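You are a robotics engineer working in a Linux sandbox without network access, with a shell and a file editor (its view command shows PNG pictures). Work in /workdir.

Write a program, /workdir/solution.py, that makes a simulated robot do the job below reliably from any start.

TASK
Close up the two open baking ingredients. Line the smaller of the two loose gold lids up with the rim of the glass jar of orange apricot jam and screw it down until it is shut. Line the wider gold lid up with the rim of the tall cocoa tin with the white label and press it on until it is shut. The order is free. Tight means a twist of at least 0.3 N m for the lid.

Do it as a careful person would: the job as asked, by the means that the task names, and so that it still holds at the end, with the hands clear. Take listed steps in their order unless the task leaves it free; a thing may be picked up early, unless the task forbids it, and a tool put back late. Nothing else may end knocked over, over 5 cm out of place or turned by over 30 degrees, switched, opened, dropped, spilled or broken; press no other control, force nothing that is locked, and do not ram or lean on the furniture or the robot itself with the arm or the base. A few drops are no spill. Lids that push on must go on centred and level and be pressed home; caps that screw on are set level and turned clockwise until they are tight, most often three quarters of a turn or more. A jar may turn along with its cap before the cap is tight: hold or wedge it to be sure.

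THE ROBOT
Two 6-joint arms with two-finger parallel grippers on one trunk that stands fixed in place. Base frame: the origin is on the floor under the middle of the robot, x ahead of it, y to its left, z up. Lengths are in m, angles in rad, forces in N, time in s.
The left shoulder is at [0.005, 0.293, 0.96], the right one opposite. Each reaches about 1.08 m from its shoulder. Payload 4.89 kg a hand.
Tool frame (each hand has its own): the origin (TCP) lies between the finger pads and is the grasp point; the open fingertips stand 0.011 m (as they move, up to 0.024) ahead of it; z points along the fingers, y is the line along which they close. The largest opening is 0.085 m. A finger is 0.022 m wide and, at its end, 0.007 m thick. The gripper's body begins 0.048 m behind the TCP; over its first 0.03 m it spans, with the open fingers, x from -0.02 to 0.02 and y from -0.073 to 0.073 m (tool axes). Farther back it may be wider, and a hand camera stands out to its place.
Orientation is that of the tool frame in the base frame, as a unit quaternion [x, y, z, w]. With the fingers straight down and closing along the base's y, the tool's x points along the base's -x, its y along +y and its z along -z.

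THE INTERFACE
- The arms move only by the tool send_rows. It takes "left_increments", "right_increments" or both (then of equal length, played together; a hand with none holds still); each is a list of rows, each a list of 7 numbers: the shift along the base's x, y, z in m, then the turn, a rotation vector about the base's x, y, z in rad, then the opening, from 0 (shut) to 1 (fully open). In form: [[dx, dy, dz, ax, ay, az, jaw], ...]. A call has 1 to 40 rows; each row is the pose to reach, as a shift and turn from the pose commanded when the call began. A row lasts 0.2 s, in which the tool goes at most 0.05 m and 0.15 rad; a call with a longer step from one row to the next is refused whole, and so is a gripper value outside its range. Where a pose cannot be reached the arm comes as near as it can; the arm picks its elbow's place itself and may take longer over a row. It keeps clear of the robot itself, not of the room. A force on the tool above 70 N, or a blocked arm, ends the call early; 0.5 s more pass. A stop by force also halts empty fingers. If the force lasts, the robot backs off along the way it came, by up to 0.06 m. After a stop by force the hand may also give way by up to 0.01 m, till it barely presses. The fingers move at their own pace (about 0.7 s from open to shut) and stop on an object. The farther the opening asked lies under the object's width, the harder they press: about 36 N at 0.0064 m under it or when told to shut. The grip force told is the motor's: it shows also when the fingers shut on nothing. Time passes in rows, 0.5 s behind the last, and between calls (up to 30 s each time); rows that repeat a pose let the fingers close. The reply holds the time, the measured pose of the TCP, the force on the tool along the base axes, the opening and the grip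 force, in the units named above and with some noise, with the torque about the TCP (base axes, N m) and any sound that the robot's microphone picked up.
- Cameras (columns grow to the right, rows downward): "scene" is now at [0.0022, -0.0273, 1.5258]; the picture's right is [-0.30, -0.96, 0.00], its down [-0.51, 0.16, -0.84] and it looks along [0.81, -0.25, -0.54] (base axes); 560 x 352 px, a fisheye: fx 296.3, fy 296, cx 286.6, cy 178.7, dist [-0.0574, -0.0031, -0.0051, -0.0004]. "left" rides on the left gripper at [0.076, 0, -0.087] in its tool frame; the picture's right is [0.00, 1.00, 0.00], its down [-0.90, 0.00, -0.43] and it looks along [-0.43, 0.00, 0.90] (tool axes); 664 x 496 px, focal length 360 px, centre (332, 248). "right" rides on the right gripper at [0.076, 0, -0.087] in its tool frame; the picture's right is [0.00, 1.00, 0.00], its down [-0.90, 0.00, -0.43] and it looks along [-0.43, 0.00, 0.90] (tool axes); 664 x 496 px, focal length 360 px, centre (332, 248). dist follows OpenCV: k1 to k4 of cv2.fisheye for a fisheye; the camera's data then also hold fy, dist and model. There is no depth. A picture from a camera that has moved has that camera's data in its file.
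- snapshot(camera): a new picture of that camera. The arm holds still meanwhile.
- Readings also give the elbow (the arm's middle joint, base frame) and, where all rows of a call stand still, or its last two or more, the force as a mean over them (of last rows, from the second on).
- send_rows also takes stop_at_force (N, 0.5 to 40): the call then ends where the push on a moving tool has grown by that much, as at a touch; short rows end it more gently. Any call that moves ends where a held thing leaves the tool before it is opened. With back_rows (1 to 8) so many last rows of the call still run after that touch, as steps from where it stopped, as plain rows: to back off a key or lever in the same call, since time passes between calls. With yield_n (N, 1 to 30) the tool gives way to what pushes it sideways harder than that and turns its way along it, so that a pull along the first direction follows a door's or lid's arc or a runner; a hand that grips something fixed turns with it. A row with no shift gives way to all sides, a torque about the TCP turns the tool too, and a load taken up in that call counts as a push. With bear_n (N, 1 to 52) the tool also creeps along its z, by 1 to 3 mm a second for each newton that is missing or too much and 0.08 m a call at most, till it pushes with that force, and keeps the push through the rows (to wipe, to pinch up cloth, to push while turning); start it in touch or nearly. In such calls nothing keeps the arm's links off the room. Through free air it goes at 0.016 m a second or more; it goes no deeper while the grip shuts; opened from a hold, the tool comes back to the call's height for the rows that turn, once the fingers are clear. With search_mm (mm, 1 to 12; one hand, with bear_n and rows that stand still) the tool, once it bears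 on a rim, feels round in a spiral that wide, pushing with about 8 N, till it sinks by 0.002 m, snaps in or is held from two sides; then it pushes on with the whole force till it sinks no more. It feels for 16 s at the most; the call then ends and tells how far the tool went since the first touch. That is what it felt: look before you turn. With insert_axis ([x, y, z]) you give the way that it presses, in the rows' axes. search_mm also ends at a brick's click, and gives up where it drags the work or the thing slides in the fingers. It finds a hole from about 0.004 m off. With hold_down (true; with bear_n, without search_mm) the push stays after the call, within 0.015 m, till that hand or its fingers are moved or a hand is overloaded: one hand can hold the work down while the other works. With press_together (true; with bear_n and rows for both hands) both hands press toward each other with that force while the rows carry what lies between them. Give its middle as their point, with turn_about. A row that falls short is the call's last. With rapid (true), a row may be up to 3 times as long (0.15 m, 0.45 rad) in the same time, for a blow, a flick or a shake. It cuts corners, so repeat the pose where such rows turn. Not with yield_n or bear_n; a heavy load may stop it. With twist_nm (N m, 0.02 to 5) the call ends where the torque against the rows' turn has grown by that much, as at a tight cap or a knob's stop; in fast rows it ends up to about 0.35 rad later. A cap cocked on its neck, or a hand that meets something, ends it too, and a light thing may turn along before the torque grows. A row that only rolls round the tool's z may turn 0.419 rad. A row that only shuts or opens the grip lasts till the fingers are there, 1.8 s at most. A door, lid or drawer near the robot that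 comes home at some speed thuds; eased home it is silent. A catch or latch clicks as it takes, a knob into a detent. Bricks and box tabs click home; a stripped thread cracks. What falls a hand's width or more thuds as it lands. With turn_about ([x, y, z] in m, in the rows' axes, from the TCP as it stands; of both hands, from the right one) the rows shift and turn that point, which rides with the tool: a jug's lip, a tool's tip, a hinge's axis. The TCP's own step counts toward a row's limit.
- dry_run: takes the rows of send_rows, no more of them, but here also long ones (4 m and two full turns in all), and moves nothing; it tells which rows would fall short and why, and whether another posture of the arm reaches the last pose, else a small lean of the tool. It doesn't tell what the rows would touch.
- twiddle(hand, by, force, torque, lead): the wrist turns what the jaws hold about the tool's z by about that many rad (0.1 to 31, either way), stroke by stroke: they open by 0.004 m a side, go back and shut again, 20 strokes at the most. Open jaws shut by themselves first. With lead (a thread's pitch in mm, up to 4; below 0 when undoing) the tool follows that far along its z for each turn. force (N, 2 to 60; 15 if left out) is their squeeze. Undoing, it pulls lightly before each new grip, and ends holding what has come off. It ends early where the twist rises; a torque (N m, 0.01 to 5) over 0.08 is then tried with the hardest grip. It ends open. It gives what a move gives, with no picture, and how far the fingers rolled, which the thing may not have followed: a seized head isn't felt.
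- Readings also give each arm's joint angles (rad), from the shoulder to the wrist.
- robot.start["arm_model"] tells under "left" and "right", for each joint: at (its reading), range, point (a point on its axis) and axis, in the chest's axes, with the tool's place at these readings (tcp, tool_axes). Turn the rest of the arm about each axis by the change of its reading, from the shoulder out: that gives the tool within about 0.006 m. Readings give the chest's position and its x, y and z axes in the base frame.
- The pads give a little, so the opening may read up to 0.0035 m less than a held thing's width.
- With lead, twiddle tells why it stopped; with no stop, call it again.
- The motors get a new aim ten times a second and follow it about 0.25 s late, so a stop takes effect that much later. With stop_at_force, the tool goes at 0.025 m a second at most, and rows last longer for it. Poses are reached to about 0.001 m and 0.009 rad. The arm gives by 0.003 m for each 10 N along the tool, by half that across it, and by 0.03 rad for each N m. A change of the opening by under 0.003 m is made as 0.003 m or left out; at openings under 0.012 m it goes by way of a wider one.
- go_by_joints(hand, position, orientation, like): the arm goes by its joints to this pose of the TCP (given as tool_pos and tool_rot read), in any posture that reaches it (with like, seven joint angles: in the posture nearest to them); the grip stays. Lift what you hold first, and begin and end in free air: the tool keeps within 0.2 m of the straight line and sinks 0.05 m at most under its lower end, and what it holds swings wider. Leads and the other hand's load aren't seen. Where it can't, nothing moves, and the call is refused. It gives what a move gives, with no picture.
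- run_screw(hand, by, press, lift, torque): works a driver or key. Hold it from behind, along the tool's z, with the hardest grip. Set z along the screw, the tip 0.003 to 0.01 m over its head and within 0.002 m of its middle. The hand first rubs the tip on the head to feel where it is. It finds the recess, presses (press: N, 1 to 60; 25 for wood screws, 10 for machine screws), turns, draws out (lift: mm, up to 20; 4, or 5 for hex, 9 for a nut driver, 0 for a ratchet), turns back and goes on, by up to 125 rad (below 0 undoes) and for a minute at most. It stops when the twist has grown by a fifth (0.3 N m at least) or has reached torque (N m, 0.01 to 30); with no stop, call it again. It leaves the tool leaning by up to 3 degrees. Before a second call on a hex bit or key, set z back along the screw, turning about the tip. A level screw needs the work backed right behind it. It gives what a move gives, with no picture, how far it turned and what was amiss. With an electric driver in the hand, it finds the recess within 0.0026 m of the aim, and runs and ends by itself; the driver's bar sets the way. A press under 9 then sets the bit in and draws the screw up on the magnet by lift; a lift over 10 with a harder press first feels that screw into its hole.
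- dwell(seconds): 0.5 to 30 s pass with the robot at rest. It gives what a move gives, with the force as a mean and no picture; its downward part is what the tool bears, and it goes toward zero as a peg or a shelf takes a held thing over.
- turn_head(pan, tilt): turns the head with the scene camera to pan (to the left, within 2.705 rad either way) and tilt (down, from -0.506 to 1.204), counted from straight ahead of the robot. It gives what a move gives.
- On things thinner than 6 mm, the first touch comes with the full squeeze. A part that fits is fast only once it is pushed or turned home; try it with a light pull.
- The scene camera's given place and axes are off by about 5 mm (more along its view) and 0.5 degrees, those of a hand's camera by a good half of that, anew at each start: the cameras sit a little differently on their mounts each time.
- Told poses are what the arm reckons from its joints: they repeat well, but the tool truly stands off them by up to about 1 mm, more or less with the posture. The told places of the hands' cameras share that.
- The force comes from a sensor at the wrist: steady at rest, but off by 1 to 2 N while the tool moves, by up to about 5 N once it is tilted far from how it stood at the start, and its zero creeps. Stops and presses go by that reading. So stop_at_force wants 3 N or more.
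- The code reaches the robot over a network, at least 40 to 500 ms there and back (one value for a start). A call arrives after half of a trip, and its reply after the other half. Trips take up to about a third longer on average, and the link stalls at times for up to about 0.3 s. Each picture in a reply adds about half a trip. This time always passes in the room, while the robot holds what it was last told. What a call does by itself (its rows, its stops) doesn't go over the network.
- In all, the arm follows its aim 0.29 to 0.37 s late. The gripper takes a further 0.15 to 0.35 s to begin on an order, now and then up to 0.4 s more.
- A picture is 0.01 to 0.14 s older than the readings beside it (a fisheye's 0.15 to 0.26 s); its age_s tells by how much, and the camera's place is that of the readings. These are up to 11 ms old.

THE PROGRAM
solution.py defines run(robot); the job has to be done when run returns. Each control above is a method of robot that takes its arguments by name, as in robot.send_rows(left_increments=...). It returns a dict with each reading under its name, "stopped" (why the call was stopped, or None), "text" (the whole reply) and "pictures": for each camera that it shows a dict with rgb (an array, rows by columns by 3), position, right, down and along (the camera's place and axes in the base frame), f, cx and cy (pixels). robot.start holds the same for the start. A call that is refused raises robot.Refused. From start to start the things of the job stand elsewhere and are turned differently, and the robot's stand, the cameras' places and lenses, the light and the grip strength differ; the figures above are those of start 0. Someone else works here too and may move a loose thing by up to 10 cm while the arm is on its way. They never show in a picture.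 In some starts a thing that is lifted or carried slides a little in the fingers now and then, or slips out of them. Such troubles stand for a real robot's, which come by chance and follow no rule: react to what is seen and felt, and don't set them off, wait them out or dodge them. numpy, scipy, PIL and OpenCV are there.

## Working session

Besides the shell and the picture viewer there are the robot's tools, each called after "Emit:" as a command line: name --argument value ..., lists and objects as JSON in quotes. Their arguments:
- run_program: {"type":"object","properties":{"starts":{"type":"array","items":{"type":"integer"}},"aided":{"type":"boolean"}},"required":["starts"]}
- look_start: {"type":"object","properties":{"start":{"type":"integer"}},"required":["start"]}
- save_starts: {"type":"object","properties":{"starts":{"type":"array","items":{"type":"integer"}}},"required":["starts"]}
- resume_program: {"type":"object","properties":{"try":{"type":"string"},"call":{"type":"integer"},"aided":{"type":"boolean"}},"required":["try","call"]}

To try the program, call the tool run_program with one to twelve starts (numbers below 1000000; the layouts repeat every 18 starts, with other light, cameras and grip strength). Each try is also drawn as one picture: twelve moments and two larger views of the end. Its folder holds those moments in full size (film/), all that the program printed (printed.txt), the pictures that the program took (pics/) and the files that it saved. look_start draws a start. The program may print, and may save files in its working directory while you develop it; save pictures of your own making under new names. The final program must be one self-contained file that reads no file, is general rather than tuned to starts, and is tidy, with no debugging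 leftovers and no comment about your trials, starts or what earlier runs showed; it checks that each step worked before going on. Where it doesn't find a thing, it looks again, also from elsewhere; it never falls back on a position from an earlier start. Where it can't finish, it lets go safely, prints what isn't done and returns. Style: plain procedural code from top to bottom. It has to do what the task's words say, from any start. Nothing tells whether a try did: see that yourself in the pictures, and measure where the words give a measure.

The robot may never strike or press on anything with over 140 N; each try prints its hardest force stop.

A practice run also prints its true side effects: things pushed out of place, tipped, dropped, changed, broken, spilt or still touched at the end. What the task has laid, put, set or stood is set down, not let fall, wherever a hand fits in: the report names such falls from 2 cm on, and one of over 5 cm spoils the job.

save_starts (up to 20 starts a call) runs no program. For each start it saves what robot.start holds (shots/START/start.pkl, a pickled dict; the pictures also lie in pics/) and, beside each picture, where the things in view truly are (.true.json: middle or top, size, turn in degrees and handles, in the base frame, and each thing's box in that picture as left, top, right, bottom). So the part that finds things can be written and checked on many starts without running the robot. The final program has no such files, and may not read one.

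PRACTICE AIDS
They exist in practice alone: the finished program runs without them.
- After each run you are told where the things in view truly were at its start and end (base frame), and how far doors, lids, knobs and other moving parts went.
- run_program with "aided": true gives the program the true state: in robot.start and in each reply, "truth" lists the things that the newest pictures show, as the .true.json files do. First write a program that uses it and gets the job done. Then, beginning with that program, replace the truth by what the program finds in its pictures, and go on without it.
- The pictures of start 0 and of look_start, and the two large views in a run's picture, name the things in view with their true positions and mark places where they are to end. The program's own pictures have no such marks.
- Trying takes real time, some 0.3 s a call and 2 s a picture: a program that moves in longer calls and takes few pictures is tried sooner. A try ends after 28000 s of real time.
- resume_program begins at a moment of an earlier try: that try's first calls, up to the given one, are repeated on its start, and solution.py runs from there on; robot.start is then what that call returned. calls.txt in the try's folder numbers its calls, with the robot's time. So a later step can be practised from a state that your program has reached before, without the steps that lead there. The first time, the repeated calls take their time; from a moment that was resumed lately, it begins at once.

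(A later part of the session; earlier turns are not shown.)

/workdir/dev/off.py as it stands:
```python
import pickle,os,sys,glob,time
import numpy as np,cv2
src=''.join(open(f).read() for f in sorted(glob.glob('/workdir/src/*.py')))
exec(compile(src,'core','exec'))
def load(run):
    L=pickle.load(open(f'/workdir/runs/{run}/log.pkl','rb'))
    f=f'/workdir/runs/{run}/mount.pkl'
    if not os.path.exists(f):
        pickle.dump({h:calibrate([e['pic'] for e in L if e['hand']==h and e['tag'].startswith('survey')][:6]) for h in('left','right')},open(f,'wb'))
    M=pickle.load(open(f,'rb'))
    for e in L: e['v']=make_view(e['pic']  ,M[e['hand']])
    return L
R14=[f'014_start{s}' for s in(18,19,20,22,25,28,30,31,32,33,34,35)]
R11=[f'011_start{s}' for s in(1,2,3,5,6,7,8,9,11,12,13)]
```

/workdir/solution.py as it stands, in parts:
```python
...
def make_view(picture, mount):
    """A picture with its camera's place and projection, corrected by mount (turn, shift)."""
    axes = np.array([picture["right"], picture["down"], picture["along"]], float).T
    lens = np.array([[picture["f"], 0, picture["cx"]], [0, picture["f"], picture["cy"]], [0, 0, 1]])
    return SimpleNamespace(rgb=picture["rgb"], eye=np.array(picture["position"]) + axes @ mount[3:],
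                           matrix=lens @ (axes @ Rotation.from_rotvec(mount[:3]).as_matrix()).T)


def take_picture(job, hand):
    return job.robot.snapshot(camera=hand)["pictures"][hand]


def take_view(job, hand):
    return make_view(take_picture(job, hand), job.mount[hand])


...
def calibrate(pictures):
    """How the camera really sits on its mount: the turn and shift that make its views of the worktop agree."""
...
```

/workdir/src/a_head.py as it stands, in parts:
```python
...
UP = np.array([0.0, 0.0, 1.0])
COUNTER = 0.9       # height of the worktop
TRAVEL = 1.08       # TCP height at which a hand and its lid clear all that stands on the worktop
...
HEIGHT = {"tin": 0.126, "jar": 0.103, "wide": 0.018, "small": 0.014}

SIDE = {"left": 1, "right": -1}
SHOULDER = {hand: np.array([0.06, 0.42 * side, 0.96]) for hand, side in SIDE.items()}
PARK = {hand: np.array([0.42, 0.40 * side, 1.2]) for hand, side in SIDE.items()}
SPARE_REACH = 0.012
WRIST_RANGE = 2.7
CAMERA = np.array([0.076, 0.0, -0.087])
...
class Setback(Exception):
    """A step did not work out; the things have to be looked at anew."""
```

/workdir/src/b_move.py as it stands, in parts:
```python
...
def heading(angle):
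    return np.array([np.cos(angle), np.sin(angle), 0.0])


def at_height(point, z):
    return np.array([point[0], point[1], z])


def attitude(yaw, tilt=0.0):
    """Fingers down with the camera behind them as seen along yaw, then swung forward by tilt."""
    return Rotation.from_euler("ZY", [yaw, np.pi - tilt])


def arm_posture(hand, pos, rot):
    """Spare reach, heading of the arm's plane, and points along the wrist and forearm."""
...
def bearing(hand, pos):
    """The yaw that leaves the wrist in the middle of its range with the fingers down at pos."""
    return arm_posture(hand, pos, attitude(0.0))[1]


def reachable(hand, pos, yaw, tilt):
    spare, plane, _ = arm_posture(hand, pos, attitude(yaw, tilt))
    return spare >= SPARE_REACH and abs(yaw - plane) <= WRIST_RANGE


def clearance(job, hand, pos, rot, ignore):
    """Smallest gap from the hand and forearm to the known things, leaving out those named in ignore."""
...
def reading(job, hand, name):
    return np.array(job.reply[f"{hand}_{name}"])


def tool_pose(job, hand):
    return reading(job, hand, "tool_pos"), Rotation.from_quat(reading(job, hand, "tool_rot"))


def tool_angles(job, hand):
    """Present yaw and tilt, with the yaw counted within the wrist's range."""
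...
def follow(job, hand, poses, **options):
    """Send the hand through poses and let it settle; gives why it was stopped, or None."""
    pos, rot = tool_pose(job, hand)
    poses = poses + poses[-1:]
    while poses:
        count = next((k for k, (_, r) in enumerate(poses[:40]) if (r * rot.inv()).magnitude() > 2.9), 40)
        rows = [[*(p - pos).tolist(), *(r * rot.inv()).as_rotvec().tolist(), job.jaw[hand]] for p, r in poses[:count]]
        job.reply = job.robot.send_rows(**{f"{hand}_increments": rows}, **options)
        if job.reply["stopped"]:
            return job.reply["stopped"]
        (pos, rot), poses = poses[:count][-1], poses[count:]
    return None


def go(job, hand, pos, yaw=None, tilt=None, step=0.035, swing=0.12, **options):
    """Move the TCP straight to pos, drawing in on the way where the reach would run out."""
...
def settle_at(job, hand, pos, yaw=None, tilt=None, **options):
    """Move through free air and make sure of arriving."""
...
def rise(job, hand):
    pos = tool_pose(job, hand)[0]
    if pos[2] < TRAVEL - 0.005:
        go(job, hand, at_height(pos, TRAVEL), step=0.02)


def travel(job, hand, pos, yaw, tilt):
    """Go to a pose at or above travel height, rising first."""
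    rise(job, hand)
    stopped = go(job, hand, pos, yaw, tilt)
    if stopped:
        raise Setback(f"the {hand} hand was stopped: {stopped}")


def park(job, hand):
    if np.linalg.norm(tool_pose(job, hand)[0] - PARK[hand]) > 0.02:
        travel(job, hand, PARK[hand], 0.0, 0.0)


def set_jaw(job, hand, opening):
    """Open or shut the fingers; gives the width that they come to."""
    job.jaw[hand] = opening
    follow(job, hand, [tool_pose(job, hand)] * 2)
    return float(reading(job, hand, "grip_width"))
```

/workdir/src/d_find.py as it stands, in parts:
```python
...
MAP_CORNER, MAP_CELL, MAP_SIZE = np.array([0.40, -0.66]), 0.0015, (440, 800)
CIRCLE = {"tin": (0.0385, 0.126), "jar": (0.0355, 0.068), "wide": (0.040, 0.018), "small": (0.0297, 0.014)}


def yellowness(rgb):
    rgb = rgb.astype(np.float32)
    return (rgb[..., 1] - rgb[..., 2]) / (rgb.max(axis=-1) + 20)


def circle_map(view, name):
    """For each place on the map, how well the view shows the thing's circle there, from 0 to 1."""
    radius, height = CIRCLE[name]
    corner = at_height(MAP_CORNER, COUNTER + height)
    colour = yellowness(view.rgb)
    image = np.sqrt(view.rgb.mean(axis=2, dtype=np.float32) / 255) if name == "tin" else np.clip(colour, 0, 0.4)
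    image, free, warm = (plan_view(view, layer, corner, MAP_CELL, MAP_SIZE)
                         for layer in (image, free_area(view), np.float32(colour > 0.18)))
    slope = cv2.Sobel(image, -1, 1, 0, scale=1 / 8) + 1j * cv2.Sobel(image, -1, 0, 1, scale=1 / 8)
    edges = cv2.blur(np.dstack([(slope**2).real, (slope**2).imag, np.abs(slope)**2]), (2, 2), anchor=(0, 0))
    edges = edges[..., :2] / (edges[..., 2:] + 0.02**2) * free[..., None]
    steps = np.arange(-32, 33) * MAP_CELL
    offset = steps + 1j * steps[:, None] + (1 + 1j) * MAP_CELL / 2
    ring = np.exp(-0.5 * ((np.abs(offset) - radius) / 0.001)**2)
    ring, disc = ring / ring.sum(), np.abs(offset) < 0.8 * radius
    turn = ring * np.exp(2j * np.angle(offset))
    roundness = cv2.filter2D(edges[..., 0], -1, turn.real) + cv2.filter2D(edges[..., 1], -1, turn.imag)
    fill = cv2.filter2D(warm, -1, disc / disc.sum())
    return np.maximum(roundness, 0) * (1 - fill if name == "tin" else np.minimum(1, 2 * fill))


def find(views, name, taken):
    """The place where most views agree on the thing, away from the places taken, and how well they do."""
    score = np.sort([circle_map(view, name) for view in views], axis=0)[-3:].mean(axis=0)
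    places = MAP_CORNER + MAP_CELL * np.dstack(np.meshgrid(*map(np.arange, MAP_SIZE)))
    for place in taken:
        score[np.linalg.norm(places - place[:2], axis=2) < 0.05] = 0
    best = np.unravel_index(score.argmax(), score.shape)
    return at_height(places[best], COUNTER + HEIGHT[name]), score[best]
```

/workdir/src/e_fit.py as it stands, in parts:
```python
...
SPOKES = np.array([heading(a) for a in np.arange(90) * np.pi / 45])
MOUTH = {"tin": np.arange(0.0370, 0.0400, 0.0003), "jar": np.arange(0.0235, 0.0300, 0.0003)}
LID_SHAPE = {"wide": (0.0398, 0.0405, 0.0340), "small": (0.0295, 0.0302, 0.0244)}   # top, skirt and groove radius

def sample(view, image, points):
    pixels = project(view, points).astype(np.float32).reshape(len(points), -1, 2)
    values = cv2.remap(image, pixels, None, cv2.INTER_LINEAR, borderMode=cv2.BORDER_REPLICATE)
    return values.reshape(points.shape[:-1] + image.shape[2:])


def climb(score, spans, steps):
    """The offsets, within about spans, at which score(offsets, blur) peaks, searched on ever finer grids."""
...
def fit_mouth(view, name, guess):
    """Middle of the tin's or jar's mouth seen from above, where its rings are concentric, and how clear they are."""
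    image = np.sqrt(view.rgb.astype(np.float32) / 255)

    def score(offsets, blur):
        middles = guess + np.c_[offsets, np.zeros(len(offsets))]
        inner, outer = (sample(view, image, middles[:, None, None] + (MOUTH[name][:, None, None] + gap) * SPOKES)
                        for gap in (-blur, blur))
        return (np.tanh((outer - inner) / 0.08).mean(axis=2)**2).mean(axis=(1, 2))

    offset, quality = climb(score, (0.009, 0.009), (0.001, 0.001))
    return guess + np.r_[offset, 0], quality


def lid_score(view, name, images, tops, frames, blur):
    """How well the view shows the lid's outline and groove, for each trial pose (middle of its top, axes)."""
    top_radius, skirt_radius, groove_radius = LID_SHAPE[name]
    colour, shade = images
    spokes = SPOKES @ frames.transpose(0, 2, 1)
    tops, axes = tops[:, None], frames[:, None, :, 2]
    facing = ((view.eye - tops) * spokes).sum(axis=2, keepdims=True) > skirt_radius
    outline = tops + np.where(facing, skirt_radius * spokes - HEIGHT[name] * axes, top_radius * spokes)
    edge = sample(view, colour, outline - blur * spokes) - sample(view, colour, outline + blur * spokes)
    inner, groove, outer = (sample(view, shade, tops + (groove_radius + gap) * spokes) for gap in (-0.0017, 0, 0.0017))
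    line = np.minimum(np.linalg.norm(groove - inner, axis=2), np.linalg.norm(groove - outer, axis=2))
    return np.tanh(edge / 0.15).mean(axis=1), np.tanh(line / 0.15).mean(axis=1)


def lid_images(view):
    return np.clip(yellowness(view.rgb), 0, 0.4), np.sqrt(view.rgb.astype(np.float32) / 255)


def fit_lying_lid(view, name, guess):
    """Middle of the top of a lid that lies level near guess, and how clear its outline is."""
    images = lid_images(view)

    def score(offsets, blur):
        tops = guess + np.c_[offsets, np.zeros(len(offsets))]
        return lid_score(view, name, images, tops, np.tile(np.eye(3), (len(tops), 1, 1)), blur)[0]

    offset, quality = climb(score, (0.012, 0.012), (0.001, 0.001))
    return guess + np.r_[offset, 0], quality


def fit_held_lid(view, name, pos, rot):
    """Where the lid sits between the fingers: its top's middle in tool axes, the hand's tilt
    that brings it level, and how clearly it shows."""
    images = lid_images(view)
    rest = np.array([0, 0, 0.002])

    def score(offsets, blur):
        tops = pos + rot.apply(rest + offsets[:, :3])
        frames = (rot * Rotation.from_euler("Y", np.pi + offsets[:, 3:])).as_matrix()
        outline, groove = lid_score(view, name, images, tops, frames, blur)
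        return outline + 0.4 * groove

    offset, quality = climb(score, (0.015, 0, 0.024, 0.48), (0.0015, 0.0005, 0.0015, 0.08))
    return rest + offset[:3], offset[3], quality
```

View /workdir/runs/013_start0/film.png

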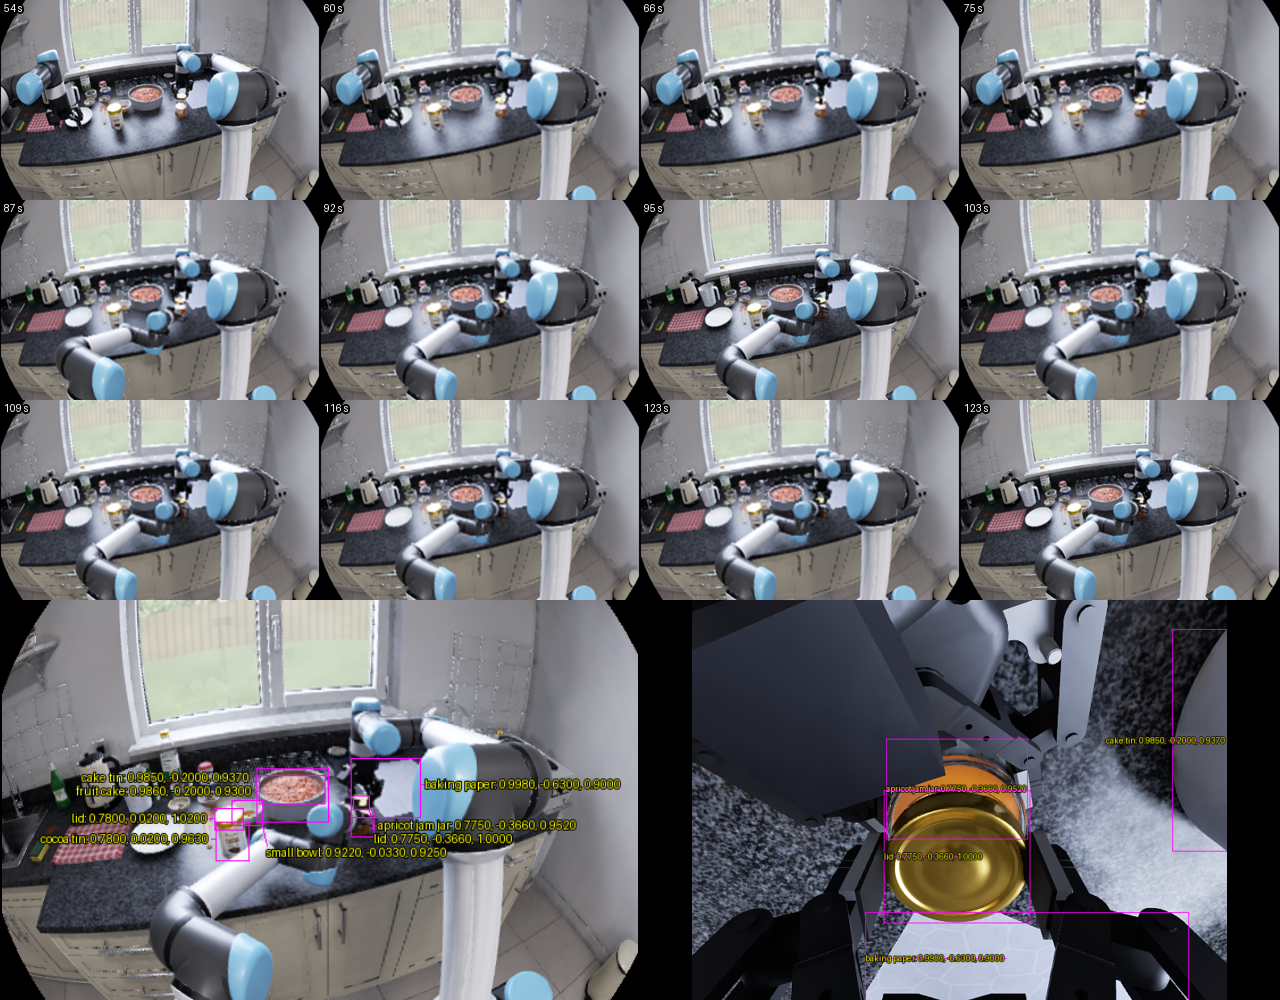

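```bash
cd /workdir; python - <<'E'
s=open('src/e_fit.py').read()
i=s.index('def lid_score')
s=s[:i]+'''def lid_images(view):
    shade = view.rgb.astype(np.float32) / 255
    return np.dstack([np.clip(yellowness(view.rgb), 0, 0.4), shade @ np.float32([0.5, 0.5, -0.25])]), shade


def lid_evidence(view, name, images, tops, frames, blur):
    """For each trial pose of a lid (middle of its top, axes): the step in colour and in brightness
    across its outline, and the contrast of the groove on its top."""
    top_radius, skirt_radius, groove_radius = LID_SHAPE[name]
    gold, shade = images
    spokes = SPOKES @ frames.transpose(0, 2, 1)
    tops, axes = tops[:, None], frames[:, None, :, 2]
    facing = ((view.eye - tops) * spokes).sum(axis=2, keepdims=True) > skirt_radius
    outline = tops + np.where(facing, skirt_radius * spokes - HEIGHT[name] * axes, top_radius * spokes)
    edge = sample(view, gold, outline - blur * spokes) - sample(view, gold, outline + blur * spokes)
    inner, groove, outer = (sample(view, shade, tops + (groove_radius + gap) * spokes) for gap in (-0.0017, 0, 0.0017))
    line = np.maximum(0, ((groove - inner) * (groove - outer)).sum(axis=2))
    return np.c_[(edge / np.sqrt(np.abs(edge) + 0.02)).mean(axis=1), ((line + 1e-4)**0.25).mean(axis=1)]


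def fit_lid(view, name, poses, spans, steps):
    """The offsets for which poses(offsets) puts the lid where the view shows it, or None if it shows none."""
    images = lid_images(view)
    best, _ = climb(lambda offsets, blur: lid_evidence(view, name, images, *poses(offsets), blur) @ [0.5, 1, 1.5],
                    spans, steps)
    evidence = lid_evidence(view, name, images, *poses(best[None]), 0.0015)[0]
    print(". lid", name, np.round(best * 1e3, 1), evidence.round(2))
    return best if evidence[0] > 0.25 else None


def fit_lying_lid(view, name, guess):
    """Middle of the top of a lid that lies level near guess, or None."""
    def poses(offsets):
        return guess + np.c_[offsets, np.zeros(len(offsets))], np.tile(np.eye(3), (len(offsets), 1, 1))

    offset = fit_lid(view, name, poses, (0.012, 0.012), (0.001, 0.001))
    return None if offset is None else guess + np.r_[offset, 0]


def fit_held_lid(job, hand, view):
    """Middle of the held lid's top in tool axes, and the hand's tilt that brings the lid level."""
    pos, rot = tool_pose(job, hand)

    def poses(offsets):
        return pos + rot.apply(offsets[:, :3]), (rot * Rotation.from_euler("Y", np.pi + offsets[:, 3:])).as_matrix()

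    offset = fit_lid(view, job.held[hand], poses, (0.018, 0, 0.027, 0.56), (0.0015, 0.0005, 0.0015, 0.08))
    if offset is None:
        raise Setback("the lid does not sit between the fingers as it should")
    return offset[:3], offset[3]


'''
s=s.replace('''    """Middle of the tin's or jar's mouth seen from above, where its rings are concentric, and how clear they are."""''','''    """Middle of the tin's or jar's mouth seen from above, where its rings are concentric, or None."""''')
s=s.replace('''    return guess + np.r_[offset, 0], quality
''','''    print(". mouth", name, np.round(offset * 1e3, 1), round(quality, 2))
    return guess + np.r_[offset, 0] if quality > MOUTH_CLEAR[name] else None
''')
s=s.replace('''LID_SHAPE = {''','''MOUTH_CLEAR = {"tin": 0.25, "jar": 0.08}
LID_SHAPE = {''')
open('src/e_fit.py','w').write(s)

s=open('src/d_find.py').read()
s=s.replace('''CIRCLE = {"tin": (0.0385, 0.126), "jar": (0.0355, 0.068), "wide": (0.040, 0.018), "small": (0.0297, 0.014)}
''','''CIRCLE = {"tin": 0.0385, "jar": 0.0355, "wide": 0.040, "small": 0.0297}
JAM_LEVEL = 0.068
STATIONS = [{"left": [(0.68, 0.20), (0.68, 0.02)], "right": [(0.68, -0.34), (0.68, -0.16)]},
            {"left": [(0.58, 0.10), (0.78, 0.20), (0.68, 0.38)], "right": [(0.58, -0.08), (0.78, -0.24), (0.68, -0.50)]}]
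''')
s=s.replace('''def circle_map(view, name):
    """For each place on the map, how well the view shows the thing's circle there, from 0 to 1."""
    radius, height = CIRCLE[name]
    corner = at_height(MAP_CORNER, COUNTER + height)
''','''def circle_map(view, name, height):
    """For each place on the map, how well the view shows the thing's circle at that height, from 0 to 1."""
    radius, corner = CIRCLE[name], at_height(MAP_CORNER, COUNTER + height)
''')
i=s.index('def find(')
s=s[:i]+'''def find(views, name, heights, least, taken):
    """Where, at one of these heights, the views best agree on the thing's circle; None if they do not."""
    places = MAP_CORNER + MAP_CELL * np.dstack(np.meshgrid(*map(np.arange, MAP_SIZE)))
    found = None
    for height in heights:
        score = np.sort([circle_map(view, name, height) for view in views], axis=0)[-3:].mean(axis=0)
        for place in taken:
            score[np.linalg.norm(places - place[:2], axis=2) < 0.045] = 0
        best = np.unravel_index(score.argmax(), score.shape)
        print(". find", name, height, places[best].round(3), score[best].round(2))
        if score[best] > least:
            least, found = score[best], at_height(places[best], COUNTER + height)
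    return found


def identify(job, views):
    """The middle of the top of each thing that the views show."""
    places = {}
    for lid, vessel in VESSEL.items():
        if lid not in job.held.values():
            place = find(views, lid, [HEIGHT[lid]], 0.62, places.values())
            if place is None:
                place = find(views, lid, HEIGHT[vessel] + np.linspace(0.004, HEIGHT[lid], 3), 0.55, places.values())
                if place is not None:
                    places[vessel] = at_height(place, COUNTER + HEIGHT[vessel])
            if place is not None:
                places[lid] = place
    for vessel, height in (("tin", HEIGHT["tin"]), ("jar", JAM_LEVEL)):
        if vessel not in places:
            place = find(views, vessel, [height], 0.35, places.values())
            if place is not None:
                places[vessel] = at_height(place, COUNTER + HEIGHT[vessel])
    return places


def survey(job, wanted):
    """Look over the worktop with both hands, and from further places if a wanted thing is missing."""
    views = []
    for stations in STATIONS:
        for hand in SIDE:
            park(job, OTHER[hand])
            pictures = []
            for k, station in enumerate(stations[hand]):
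                for yaw in (-1.5, 0.0, 1.5)[::(-1)**k]:
                    travel(job, hand, at_height(station, 1.2), yaw, 0.0)
                    pictures.append(take_picture(job, hand))
            if hand not in job.mount:
                job.mount[hand] = calibrate(pictures)
            views += [make_view(picture, job.mount[hand]) for picture in pictures]
        job.places = identify(job, views)
        job.spots += [at_height(place, COUNTER) for place in job.places.values()]
        missing = [name for name in wanted if name not in job.places and name not in job.held.values()]
        if not missing:
            return
    raise Setback("cannot find " + " or ".join(TITLE[name] for name in missing))


'''
open('src/d_find.py','w').write(s)
s=open('src/a_head.py').read()
s=s.replace('''
SIDE = {"left": 1, "right": -1}
''','''VESSEL = {"wide": "tin", "small": "jar"}
TITLE = {"tin": "the cocoa tin", "jar": "the jam jar", "wide": "the wide lid", "small": "the small lid"}

SIDE = {"left": 1, "right": -1}
OTHER = {"left": "right", "right": "left"}
''')
open('src/a_head.py','w').write(s)
s=open('src/b_move.py').read()
s+='''def feel_down(job, hand, z, step=0.002):
    """Sink toward height z; tells whether something was touched on the way."""
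    return bool(go(job, hand, at_height(tool_pose(job, hand)[0], z), step=step, stop_at_force=4))


def bear_down(job, hand, force, rows=6, **options):
    """Push straight down with force for a while and ease off; gives the TCP's height under load."""
    follow(job, hand, [tool_pose(job, hand)] * rows, bear_n=force, insert_axis=[0, 0, -1], **options)
    height = tool_pose(job, hand)[0][2]
    ease_off(job, hand)
    return height


def ease_off(job, hand):
    """Take back the push that the arm's give has stored."""
    load = max(0.0, reading(job, hand, "wrist_force")[2])
    go(job, hand, tool_pose(job, hand)[0] + 0.0005 * load * UP)


'''
s=s.replace('''        if job.reply["stopped"]:
            return job.reply["stopped"]
''','''        if job.reply["stopped"]:
            if job.held[hand] and "left the tool" in job.reply["stopped"]:
                raise Setback(f"{TITLE[job.held[hand]]} slipped out of the fingers")
            return job.reply["stopped"]
''')
open('src/b_move.py','w').write(s)
E
cat > src/f_carry.py <<'E'
# ---------------------------------------------------------------- carrying a lid

GRIP_DEPTH = {"wide": 0.0040, "small": -0.0055}     # of the TCP below the lid's top
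OPENING = {"wide": 1.0, "small": 0.9}
GRIP_WIDTH = {"wide": (0.079, 0.0856), "small": (0.057, 0.064)}
TILTS = (0.0, -0.09, -0.18, -0.27, -0.36, -0.45)
FACET_STEP = 0.13   # the wide lid's skirt passes the open fingers only across its flats


def choose_yaw(job, hand, pos, tilt, ignore, leeway=0.0):
    """A yaw for coming straight down to pos, clear of the other things and facing away from the light."""
    best, best_merit = None, -np.inf
    for yaw in bearing(hand, pos) + np.linspace(-WRIST_RANGE, WRIST_RANGE, 55):
        near = {yaw - leeway, yaw + leeway}
        if all(reachable(hand, at_height(pos, z), y, tilt) for y in near for z in (pos[2], TRAVEL)):
            gap = min(clearance(job, hand, pos, attitude(y, tilt), ignore) for y in near)
            merit = min(gap, 0.035) - 0.005 * max(np.cos(yaw), -0.5)
            if gap > 0.004 and merit > best_merit:
                best, best_merit = yaw, merit
    return best


def look_down_on(job, hand, point, wish):
    """A view from straight above point, or as nearly as the arm allows, with a yaw near wish."""
    yaws = sorted(bearing(hand, point) + np.linspace(-WRIST_RANGE, WRIST_RANGE, 37), key=lambda yaw: abs(yaw - wish))
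    for tilt, yaw in itertools.product((-0.07, -0.25, -0.45, -0.65), yaws):
        pos = point - attitude(yaw, tilt).apply(CAMERA + [-0.014, 0, 0.2])
        pos[2] = max(pos[2], TRAVEL)
        if reachable(hand, pos, yaw, tilt):
            park(job, OTHER[hand])
            travel(job, hand, pos, yaw, tilt)
            return take_view(job, hand)
    raise Setback(f"the {hand} hand cannot get above its work")


def locate_lid(job, hand, lid, wish):
    place = fit_lying_lid(look_down_on(job, hand, job.places[lid], wish), lid, job.places[lid])
    if place is None:
        raise Setback(f"{TITLE[lid]} is no longer where it was")
    job.places[lid] = place
    return place


def grip_point(lid, top):
    return top - GRIP_DEPTH[lid] * UP


def choose_carry(job, lid, start, goal, hands):
    """Hand, tilt and the yaws for taking the lid at start and setting it down at goal, or None."""
    ignore = (lid, VESSEL[lid]) if start[2] > COUNTER + 0.08 else (lid,)
    for tilt, hand in itertools.product(TILTS, hands):
        take = choose_yaw(job, hand, grip_point(lid, start), tilt, ignore, FACET_STEP * (lid == "wide"))
        put = choose_yaw(job, hand, grip_point(lid, goal), tilt, (lid, VESSEL[lid]) if goal[2] > COUNTER + 0.08 else (lid,))
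        if take is not None and put is not None:
            return hand, tilt, take, put
    return None


def aim_at_lid(job, hand, lid, yaw, tilt):
    """Bring the open fingers just above the lid and centre them on it by a close look."""
    for _ in range(3):
        top = job.places[lid]
        settle_at(job, hand, top + 0.019 * UP, yaw, tilt, stop_at_force=6)
        seen = fit_lying_lid(take_view(job, hand), lid, top)
        if seen is None:
            raise Setback(f"{TITLE[lid]} is no longer where it was")
        job.places[lid] = seen
        if np.linalg.norm(seen - top) < 0.002:
            return settle_at(job, hand, seen + 0.017 * UP, yaw, tilt)
    raise Setback(f"{TITLE[lid]} does not lie still")


def pick_up(job, hand, lid, yaw, tilt):
    top = locate_lid(job, hand, lid, yaw)
    job.jaw[hand] = OPENING[lid]
    travel(job, hand, at_height(top, TRAVEL), yaw, tilt)
    for turn in FACET_STEP * np.array([0, 1, -1, 0.5, -0.5]):
        aim_at_lid(job, hand, lid, yaw + turn, tilt)
        depth = grip_point(lid, top)[2]
        feel_down(job, hand, depth, step=0.001)
        if tool_pose(job, hand)[0][2] < depth + 0.003:
            break
        go(job, hand, at_height(tool_pose(job, hand)[0], top[2] + 0.019), step=0.005)
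    else:
        raise Setback(f"the fingers do not get down around {TITLE[lid]}")
    width = set_jaw(job, hand, 0.0)
    if not GRIP_WIDTH[lid][0] < width < GRIP_WIDTH[lid][1]:
        raise Setback(f"the fingers missed {TITLE[lid]}")
    job.held[hand] = lid
    del job.places[lid]
    rise(job, hand)


def lower_lid(job, hand, top, yaw, view):
    """Bring the held lid level to where its top's middle is at top, as far as touch allows.
    Gives how far above that it stopped, and the TCP's height at which it would be there."""
    lid = job.held[hand]
    offset, tilt = fit_held_lid(job, hand, view)
    hover = top + (HEIGHT[lid] + 0.008) * UP
    pos = hover - attitude(yaw, tilt).apply(offset)
    travel(job, hand, at_height(pos, max(pos[2], TRAVEL)), yaw, tilt)
    for _ in range(3):
        settle_at(job, hand, pos, yaw, tilt, stop_at_force=6)
        before = pos
        offset, tilt = fit_held_lid(job, hand, take_view(job, hand))
        pos = hover - attitude(yaw, tilt).apply(offset)
        if np.linalg.norm(pos - before) < 0.003:
            break
    settle_at(job, hand, pos, yaw, tilt, stop_at_force=6)
    home = pos[2] - (hover - top)[2]
    feel_down(job, hand, home - 0.004)
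    return home


def let_go(job, hand):
    lid, job.held[hand] = job.held[hand], None
    set_jaw(job, hand, OPENING[lid])
    go(job, hand, tool_pose(job, hand)[0] + 0.03 * UP, step=0.003)
    rise(job, hand)


def put_on(job, lid):
    """Fetch the lid and set it into the mouth of its vessel."""
    vessel = VESSEL[lid]
    seat = job.places[vessel] + SEAT[lid] * UP
    hand = next((hand for hand in SIDE if job.held[hand] == lid), None)
    if hand is None:
        plan = choose_carry(job, lid, job.places[lid], seat, sorted(SIDE, key=lambda h: np.linalg.norm(seat - SHOULDER[h])))
        if plan is None:
            raise Setback(f"no hand can take {TITLE[lid]} to {TITLE[vessel]}")
        hand, tilt, take, put = plan
        print(". plan", plan)
        pick_up(job, hand, lid, take, tilt)
    else:
        tilt = fit_held_lid(job, hand, take_view(job, hand))[1]
        put = choose_yaw(job, hand, grip_point(lid, seat), tilt, (lid, vessel))
    view = look_down_on(job, hand, job.places[vessel], put)
    mouth = fit_mouth(view, vessel, job.places[vessel])
    if mouth is None:
        raise Setback(f"{TITLE[vessel]} is no longer where it was")
    job.places[vessel] = mouth
    home = lower_lid(job, hand, mouth + SEAT[lid] * UP, put, view)
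    height = tool_pose(job, hand)[0][2]
    print(". down", round((height - home) * 1e3, 1))
    if height > home + SEAT_SLACK[lid]:
        height = bear_down(job, hand, 10, rows=3, search_mm=4)
        print(". searched", round((height - home) * 1e3, 1))
    if height > home + SEAT_SLACK[lid]:
        raise Setback(f"{TITLE[lid]} does not go onto the rim")
    let_go(job, hand)
    job.places[lid] = mouth + SEAT[lid] * UP


E
cat > src/g_close.py <<'E'
# ---------------------------------------------------------------- closing the tin

def touch_top(job, hand, top, yaw, tilt, depth):
    """Feel down onto top with the shut fingertips, at most depth below it; gives the height of their lowest edge."""
    tip = attitude(yaw, tilt).apply([0.011 * np.sign(tilt), 0, 0.024])
    job.jaw[hand] = 0.0
    travel(job, hand, at_height(top - tip, TRAVEL), yaw, tilt)
    settle_at(job, hand, top - tip + 0.008 * UP, yaw, tilt, stop_at_force=6)
    feel_down(job, hand, top[2] - tip[2] - depth)
    return tool_pose(job, hand)[0][2] + tip[2]


def choose_touch(job, top, ignore):
    for tilt, hand in itertools.product(TILTS, sorted(SIDE, key=lambda h: np.linalg.norm(top - SHOULDER[h]))):
        yaw = choose_yaw(job, hand, top + 0.024 * UP, tilt, ignore)
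        if yaw is not None:
            return hand, yaw, tilt
    raise Setback("no hand reaches the lid")


def close_tin(job):
    if job.places.get("wide", UP * COUNTER)[2] < job.places["tin"][2]:
        put_on(job, "wide")
    hand, yaw, tilt = choose_touch(job, job.places["wide"], ("wide", "tin"))
    top = locate_lid(job, hand, "wide", yaw)
    level = touch_top(job, hand, top, yaw, tilt, 0.012)
    before = tool_pose(job, hand)[0][2]
    level -= before - bear_down(job, hand, 40, rows=10)
    print(". pressed", round(before, 4), round(level, 4))
    rise(job, hand)
    set_jaw(job, hand, 1.0)
    if abs(level - (job.places["tin"][2] + SHUT["wide"])) > 0.003:
        raise Setback("the wide lid is not home")


# ---------------------------------------------------------------- closing the jar

HOLD_TILT = np.radians(60)
STROKE = 0.8        # the turning hand swings this far to either side of the holding hand
CAP_OPENING = 0.88


def hold_path(jar, yaw):
    """Poses of the left hand on its way to a side grip of the jar: above, before it and around it."""
    grip = at_height(jar, COUNTER + 0.052) - 0.008 * attitude(yaw, HOLD_TILT).apply(UP)
    before = grip - 0.075 * heading(yaw)
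    return [at_height(before, TRAVEL + 0.07), before, grip]


def choose_hold(job, jar):
    """The yaw from which the left hand gets at the jar with the most room, or None."""
    best, best_merit = None, -np.inf
    for yaw in np.radians(np.arange(-70, 41, 5)):
        path, rot = hold_path(jar, yaw), attitude(yaw, HOLD_TILT)
        if all(arm_posture("left", pos, rot)[0] >= SPARE_REACH for pos in path):
            gap = min(clearance(job, "left", pos, rot, ("jar", "small")) for pos in np.linspace(path[1], path[2], 4))
            merit = min(gap, 0.04) - 0.01 * abs(yaw + 0.4)
            if gap > 0.005 and merit > best_merit:
                best, best_merit = yaw, merit
    return best


def hold_jar(job, yaw):
    above, before, grip = hold_path(job.places["jar"], yaw)
    job.jaw["left"] = 1.0
    travel(job, "left", PARK["left"], yaw, HOLD_TILT)
    travel(job, "left", above, yaw, HOLD_TILT)
    job.holding = yaw
    settle_at(job, "left", before, yaw, HOLD_TILT, stop_at_force=6)
    settle_at(job, "left", grip, yaw, HOLD_TILT, step=0.004, stop_at_force=5)
    if not 0.064 < set_jaw(job, "left", 0.0) < 0.076:
        raise Setback("the left hand missed the jar")


def release_jar(job):
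    """Open both hands and take them away from the jar."""
    set_jaw(job, "right", CAP_OPENING)
    rise(job, "right")
    set_jaw(job, "left", 1.0)
    above, before, _ = hold_path(job.places["jar"], job.holding)
    if tool_pose(job, "left")[0][2] < before[2] + 0.01:
        go(job, "left", before, step=0.008)
    go(job, "left", above)
    go(job, "left", PARK["left"])
    go(job, "left", PARK["left"], 0.0, 0.0)
    job.holding = None


def twist_cap(job, cap, yaw):
    """Turn the cap clockwise, stroke by stroke, until it resists; gives the angle turned and the twist that it bears."""
    turned, twist = 0.0, 0.0
    for _ in range(6):
        settle_at(job, "right", grip_point("small", cap), yaw + STROKE, 0.0, stop_at_force=8)
        zero = reading(job, "right", "moment")[2]
        if not GRIP_WIDTH["small"][0] < set_jaw(job, "right", 0.0) < GRIP_WIDTH["small"][1]:
            raise Setback("the fingers missed the lid on the jar")
        stopped = go(job, "right", tool_pose(job, "right")[0], yaw - STROKE, swing=0.06, bear_n=6, twist_nm=0.45)
        turned += yaw + STROKE - tool_angles(job, "right")[0]
        twist = reading(job, "right", "moment")[2] - zero
        ease_off(job, "right")
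        if stopped or twist > 0.3:
            for _ in range(8):
                go(job, "right", tool_pose(job, "right")[0], tool_angles(job, "right")[0] - 0.015)
                twist = reading(job, "right", "moment")[2] - zero
                if twist > 0.5:
                    break
            print(". twist", round(np.degrees(turned)), round(twist, 2))
            if twist > 0.36:
                break
        set_jaw(job, "right", CAP_OPENING)
    return turned, twist


def close_jar(job):
    if job.places.get("small", UP * COUNTER)[2] < job.places["jar"][2]:
        put_on(job, "small")
    yaw = choose_hold(job, job.places["jar"])
    if yaw is None:
        raise Setback("the left hand cannot get at the jar")
    cap = locate_lid(job, "right", "small", yaw + STROKE)
    job.places["jar"] = at_height(cap, job.places["jar"][2])
    job.jaw["right"] = CAP_OPENING
    travel(job, "right", at_height(cap, TRAVEL), yaw + STROKE, 0.0)
    hold_jar(job, yaw)
    aim_at_lid(job, "right", "small", yaw + STROKE, 0.0)
    turned, twist = twist_cap(job, job.places["small"], yaw)
    release_jar(job)
    if twist <= 0.36:
        raise Setback("the small lid does not get tight")


# ---------------------------------------------------------------- the job

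def get_clear(job):
    """After a setback: let go of what is not carried, and lift the hands off the work."""
    if job.holding is not None:
        release_jar(job)
    for hand in SIDE:
        lid = job.held[hand]
        if lid and reading(job, hand, "grip_width") < GRIP_WIDTH[lid][0]:
            job.held[hand] = None
        if not job.held[hand] and job.jaw[hand] < 0.5:
            set_jaw(job, hand, 1.0)
        rise(job, hand)


def run(robot):
    job = SimpleNamespace(robot=robot, reply=robot.start, jaw=dict.fromkeys(SIDE, 1.0), held=dict.fromkeys(SIDE),
                          mount={}, places={}, spots=[], holding=None)
    for lid, close in (("wide", close_tin), ("small", close_jar)):
        for _ in range(4):
            try:
                survey(job, (lid, VESSEL[lid]))
                close(job)
                print(f"{TITLE[VESSEL[lid]]} is shut")
                break
            except Setback as setback:
                print(f"setback: {setback}")
                get_clear(job)
        else:
            print(f"not done: {TITLE[VESSEL[lid]]} is not shut")
    for hand in SIDE:
        park(job, hand)
E
python - <<'E'
s=open('/workdir/src/a_head.py').read()
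s=s.replace('''VESSEL = {''','''SEAT = {"wide": 0.005, "small": 0.007}          # a lid's top above the rim when it is loosely on
SHUT = {"wide": 0.003, "small": 0.004}          # and when it is shut
SEAT_SLACK = {"wide": 0.005, "small": 0.004}
VESSEL = {''')
open('/workdir/src/a_head.py','w').write(s)
E
cat > dev/build.sh <<'E'
#!/bin/bash
# build.sh dev|final [extra files]
cd /workdir; m=$1; shift
if [ $m = dev ]; then cat src/*.py "$@" dev/wrap.py > solution.py; else cat src/*.py | grep -v 'print("\. ' > solution.py; fi
python -c "import ast;ast.parse(open('solution.py').read())"; wc -l solution.py
E
chmod +x dev/build.sh; dev/build.sh dev
cat > dev/t9.py <<'E'
exec(open('/workdir/dev/off.py').read())
import json
LAY={}
for s in range(18):
    T={}
    for f in glob.glob(f'/workdir/shots/{s}/pics/*.true.json'):
        for t in json.load(open(f))['things']:
            n=t['name']
            if n=='lid': n='wide' if max(t['size'])>.075 else 'small'
            T[n.split()[-1]]=t['centre'][:2]
    T.setdefault('small',[.72,-.04]); T.setdefault('wide',np.add(T['small'],[.01,.17]))
    LAY[s]={n:at_height(T[n],COUNTER+HEIGHT[n]) for n in HEIGHT}
if __name__=='__main__':
  for s,P in LAY.items():
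    job=SimpleNamespace(places=dict(P)); o=[]
    for lid in VESSEL:
        seat=P[VESSEL[lid]]+SEAT[lid]*UP
        p=choose_carry(job,lid,P[lid],seat,sorted(SIDE,key=lambda h:np.linalg.norm(seat-SHOULDER[h]))); o.append(p and (p[0],*np.round(p[1:],2).tolist())); job.places[lid]=seat
    y=choose_hold(job,P['jar'])
    print(s,o,y and (round(np.degrees(y)),round(min(clearance(job,'left',p,attitude(y,HOLD_TILT),('jar','small')) for p in hold_path(P['jar'],y)[1:]),3)))
E
time python dev/t9.py | sed 's/np.float64//g'
```

```text
837 solution.py
0 [('left', 0.0, -1.74, -3.04), ('right', 0.0, 2.87, -2.82)] (-30, (0.098))
1 [('right', 0.0, 2.1, -2.46), ('right', 0.0, -1.3, 2.12)] (20, (0.011))
2 [('right', 0.0, -1.66, -2.35), ('right', 0.0, -1.88, -2.57)] (-25, (0.083))
3 [('left', 0.0, -1.74, -3.04), ('right', 0.0, 2.87, -2.61)] (-25, (0.062))
4 [('left', -0.18, 1.48, -3.02), ('right', 0.0, 2.85, -2.58)] (-25, (0.076))
5 [('right', 0.0, -1.69, -2.37), ('right', 0.0, 2.9, -2.61)] (-25, (0.063))
6 [('right', 0.0, -1.69, -2.37), ('right', 0.0, 2.9, -2.62)] (-25, (0.057))
7 [('right', -0.18, -2.02, -2.39), ('right', 0.0, 2.88, -2.79)] (-25, (0.235))
8 [('left', 0.0, -1.66, -3.07), ('right', 0.0, 2.9, -2.57)] (-25, (0.112))
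9 [('right', 0.0, -1.69, -2.37), ('right', 0.0, -1.9, -2.58)] (-25, (0.077))
10 [('right', -0.18, -1.97, -2.54), ('right', 0.0, -2.35, -2.65)] (-25, (0.125))
11 [('left', 0.0, -1.67, -2.98), ('right', 0.0, 2.83, -2.77)] (-25, (0.118))
12 [('right', 0.0, -1.69, -2.37), ('right', 0.0, 2.9, -2.9)] (-25, (0.151))
13 [('left', 0.0, 2.28, -2.78), ('right', 0.0, -2.35, -2.78)] (-25, (0.281))
14 [('left', 0.0, -1.66, -3.07), ('right', 0.0, -1.9, -2.46)] (-25, (0.112))
15 [('right', 0.0, 2.16, -2.53), ('right', 0.0, 2.87, -2.5)] (10, (0.034))
16 [('right', -0.18, -1.97, -2.46), ('right', 0.0, 1.75, -2.47)] (-25, (0.083))
17 [('left', 0.0, -1.74, -3.04), ('right', 0.0, 2.87, -2.66)] (-25, (0.147))
real	0m4.018s
user	0m3.924s
sys	0m0.103s
```

```bash
cd /workdir; python - <<'E'
s=open('src/f_carry.py').read()
s=s.replace("def choose_yaw(job, hand, pos, tilt, ignore, leeway=0.0):","def choose_yaw(job, hand, pos, tilt, ignore, wish, leeway=0.0):")
s=s.replace("merit = min(gap, 0.035) - 0.005 * max(np.cos(yaw), -0.5)","merit = min(gap, 0.035) - 0.005 * max(np.cos(yaw), -0.5) - 0.0005 * abs(yaw - wish)")
s=s.replace('''    ignore = (lid, VESSEL[lid]) if start[2] > COUNTER + 0.08 else (lid,)
    for tilt, hand in itertools.product(TILTS, hands):
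        take = choose_yaw(job, hand, grip_point(lid, start), tilt, ignore, FACET_STEP * (lid == "wide"))
        put = choose_yaw(job, hand, grip_point(lid, goal), tilt, (lid, VESSEL[lid]) if goal[2] > COUNTER + 0.08 else (lid,))
        if take is not None and put is not None:
''','''    for tilt, hand in itertools.product(TILTS, hands):
        take = choose_yaw(job, hand, grip_point(lid, start), tilt, at_work(lid, start), 0.0, FACET_STEP * (lid == "wide"))
        put = None if take is None else choose_yaw(job, hand, grip_point(lid, goal), tilt, at_work(lid, goal), take)
        if put is not None:
''')
s=s.replace('''def choose_carry(''','''def at_work(lid, top):
    """The things that the hand is meant to come close to when the lid's top is at top."""
    return (lid, VESSEL[lid]) if top[2] > COUNTER + HEIGHT[VESSEL[lid]] else (lid,)


def choose_carry(''')
s=s.replace("tilt, (lid, vessel))","tilt, (lid, vessel), tool_angles(job, hand)[0])")
open('src/f_carry.py','w').write(s)
s=open('src/g_close.py').read()
s=s.replace("yaw = choose_yaw(job, hand, top + 0.024 * UP, tilt, ignore)","yaw = choose_yaw(job, hand, top + 0.024 * UP, tilt, ignore, tool_angles(job, hand)[0])")
open('src/g_close.py','w').write(s)
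E
python dev/t9.py | sed 's/np.float64//g' | head -5; dev/build.sh dev
```

```text
0 [('left', 0.0, -1.74, -2.14), ('right', 0.0, 2.87, 2.58)] (-30, (0.098))
1 [('right', 0.0, 2.1, 2.14), ('right', 0.0, -1.3, -1.88)] (20, (0.011))
2 [('right', 0.0, -1.66, -2.15), ('right', 0.0, -1.88, -2.17)] (-25, (0.083))
3 [('left', 0.0, -1.74, -2.14), ('right', 0.0, 2.87, 2.79)] (-25, (0.062))
4 [('left', -0.18, 1.48, 2.18), ('right', 0.0, 2.85, 2.82)] (-25, (0.076))
841 solution.py
```

Emit:
run_program --starts '[0,1,10]' --aided true

```text
start 0: the program ran to its end; ended at 678 s after 292 calls; force stops 0; side effects: none; picture: runs/015_start0/film.png
truly, at the start (base frame, m): apricot jam jar middle [0.775, -0.369, 0.951], turned 165.0 degrees; cocoa tin middle [0.78, 0.02, 0.963], turned -90.0 degrees; lid middle [0.68, 0.13, 0.909], turned -90.0 degrees; lid middle [0.67, -0.04, 0.907], turned -90.0 degrees
truly, at the end (base frame, m): apricot jam jar middle [0.775, -0.362, 0.951], turned 174.0 degrees; cocoa tin middle [0.78, 0.02, 0.963], turned -90.0 degrees; lid middle [0.775, -0.362, 1.002], turned -107.0 degrees
truly, parts that move: top drawer slides from 0 (shut) to 475 (open) mm: 0 at the start, 0 to 0 on the way, 0 at the end; second drawer slides from 0 (shut) to 475 (open) mm: 0 at the start, 0 to 0 on the way, 0 at the end; left middle cupboard door turns from 0 (shut) to 108 (open) degrees: 0 at the start, 0 to 0 on the way, 0 at the end
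the cocoa tin is shut
setback: the small lid is no longer where it was
setback: the small lid is no longer where it was
setback: the small lid is no longer where it was
setback: the small lid is no longer where it was
not done: the jam jar is not shut

start 1: the program ran to its end; ended at 525 s after 267 calls; force stops 0; side effects: none; picture: runs/015_start1/film.png
truly, at the start (base frame, m): apricot jam jar middle [0.598, -0.276, 0.951], turned -135.0 degrees; cocoa tin middle [0.563, -0.157, 0.963], turned 131.0 degrees; lid middle [0.63, 0.13, 0.909], turned -90.0 degrees; lid middle [0.62, -0.04, 0.907], turned -90.0 degrees
truly, at the end (base frame, m): apricot jam jar middle [0.596, -0.276, 0.951], turned -135.0 degrees; cocoa tin middle [0.563, -0.157, 0.963], turned 131.0 degrees; lid middle [0.596, -0.276, 1.002], turned -124.0 degrees; lid middle [0.563, -0.157, 1.02], turned -93.0 degrees
truly, parts that move: top drawer slides from 0 (shut) to 475 (open) mm: 0 at the start, 0 to 0 on the way, 0 at the end; second drawer slides from 0 (shut) to 475 (open) mm: 0 at the start, 0 to 0 on the way, 0 at the end; left middle cupboard door turns from 0 (shut) to 108 (open) degrees: 0 at the start, 0 to 0 on the way, 0 at the end
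the cocoa tin is shut
setback: the left hand falls short of its aim
setback: the left hand falls short of its aim
setback: the left hand falls short of its aim
setback: the left hand falls short of its aim
not done: the jam jar is not shut

start 10: the program ran to its end; ended at 911 s after 395 calls; force stops 0; side effects: none; picture: runs/015_start10/film.png
truly, at the start (base frame, m): apricot jam jar middle [0.649, -0.259, 0.951], turned -12.0 degrees; cocoa tin middle [0.837, -0.158, 0.963], turned -113.0 degrees
truly, at the end (base frame, m): apricot jam jar middle [0.65, -0.257, 0.951], turned -10.0 degrees; cocoa tin middle [0.837, -0.158, 0.963], turned -113.0 degrees
truly, parts that move: top drawer slides from 0 (shut) to 475 (open) mm: 0 at the start, 0 to 0 on the way, 0 at the end; second drawer slides from 0 (shut) to 475 (open) mm: 0 at the start, 0 to 0 on the way, 0 at the end; left middle cupboard door turns from 0 (shut) to 108 (open) degrees: 0 at the start, 0 to 0 on the way, 0 at the end
setback: the wide lid is no longer where it was
setback: cannot find the wide lid
setback: cannot find the wide lid
setback: cannot find the wide lid
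not done: the cocoa tin is not shut
setback: the small lid is no longer where it was
setback: the right hand was stopped: stopped in row 4 (right hand): the held thing left the tool; the commanded pose is now the measured one
setback: the small lid is no longer where it was
setback: the small lid is no longer where it was
not done: the jam jar is not shut
```

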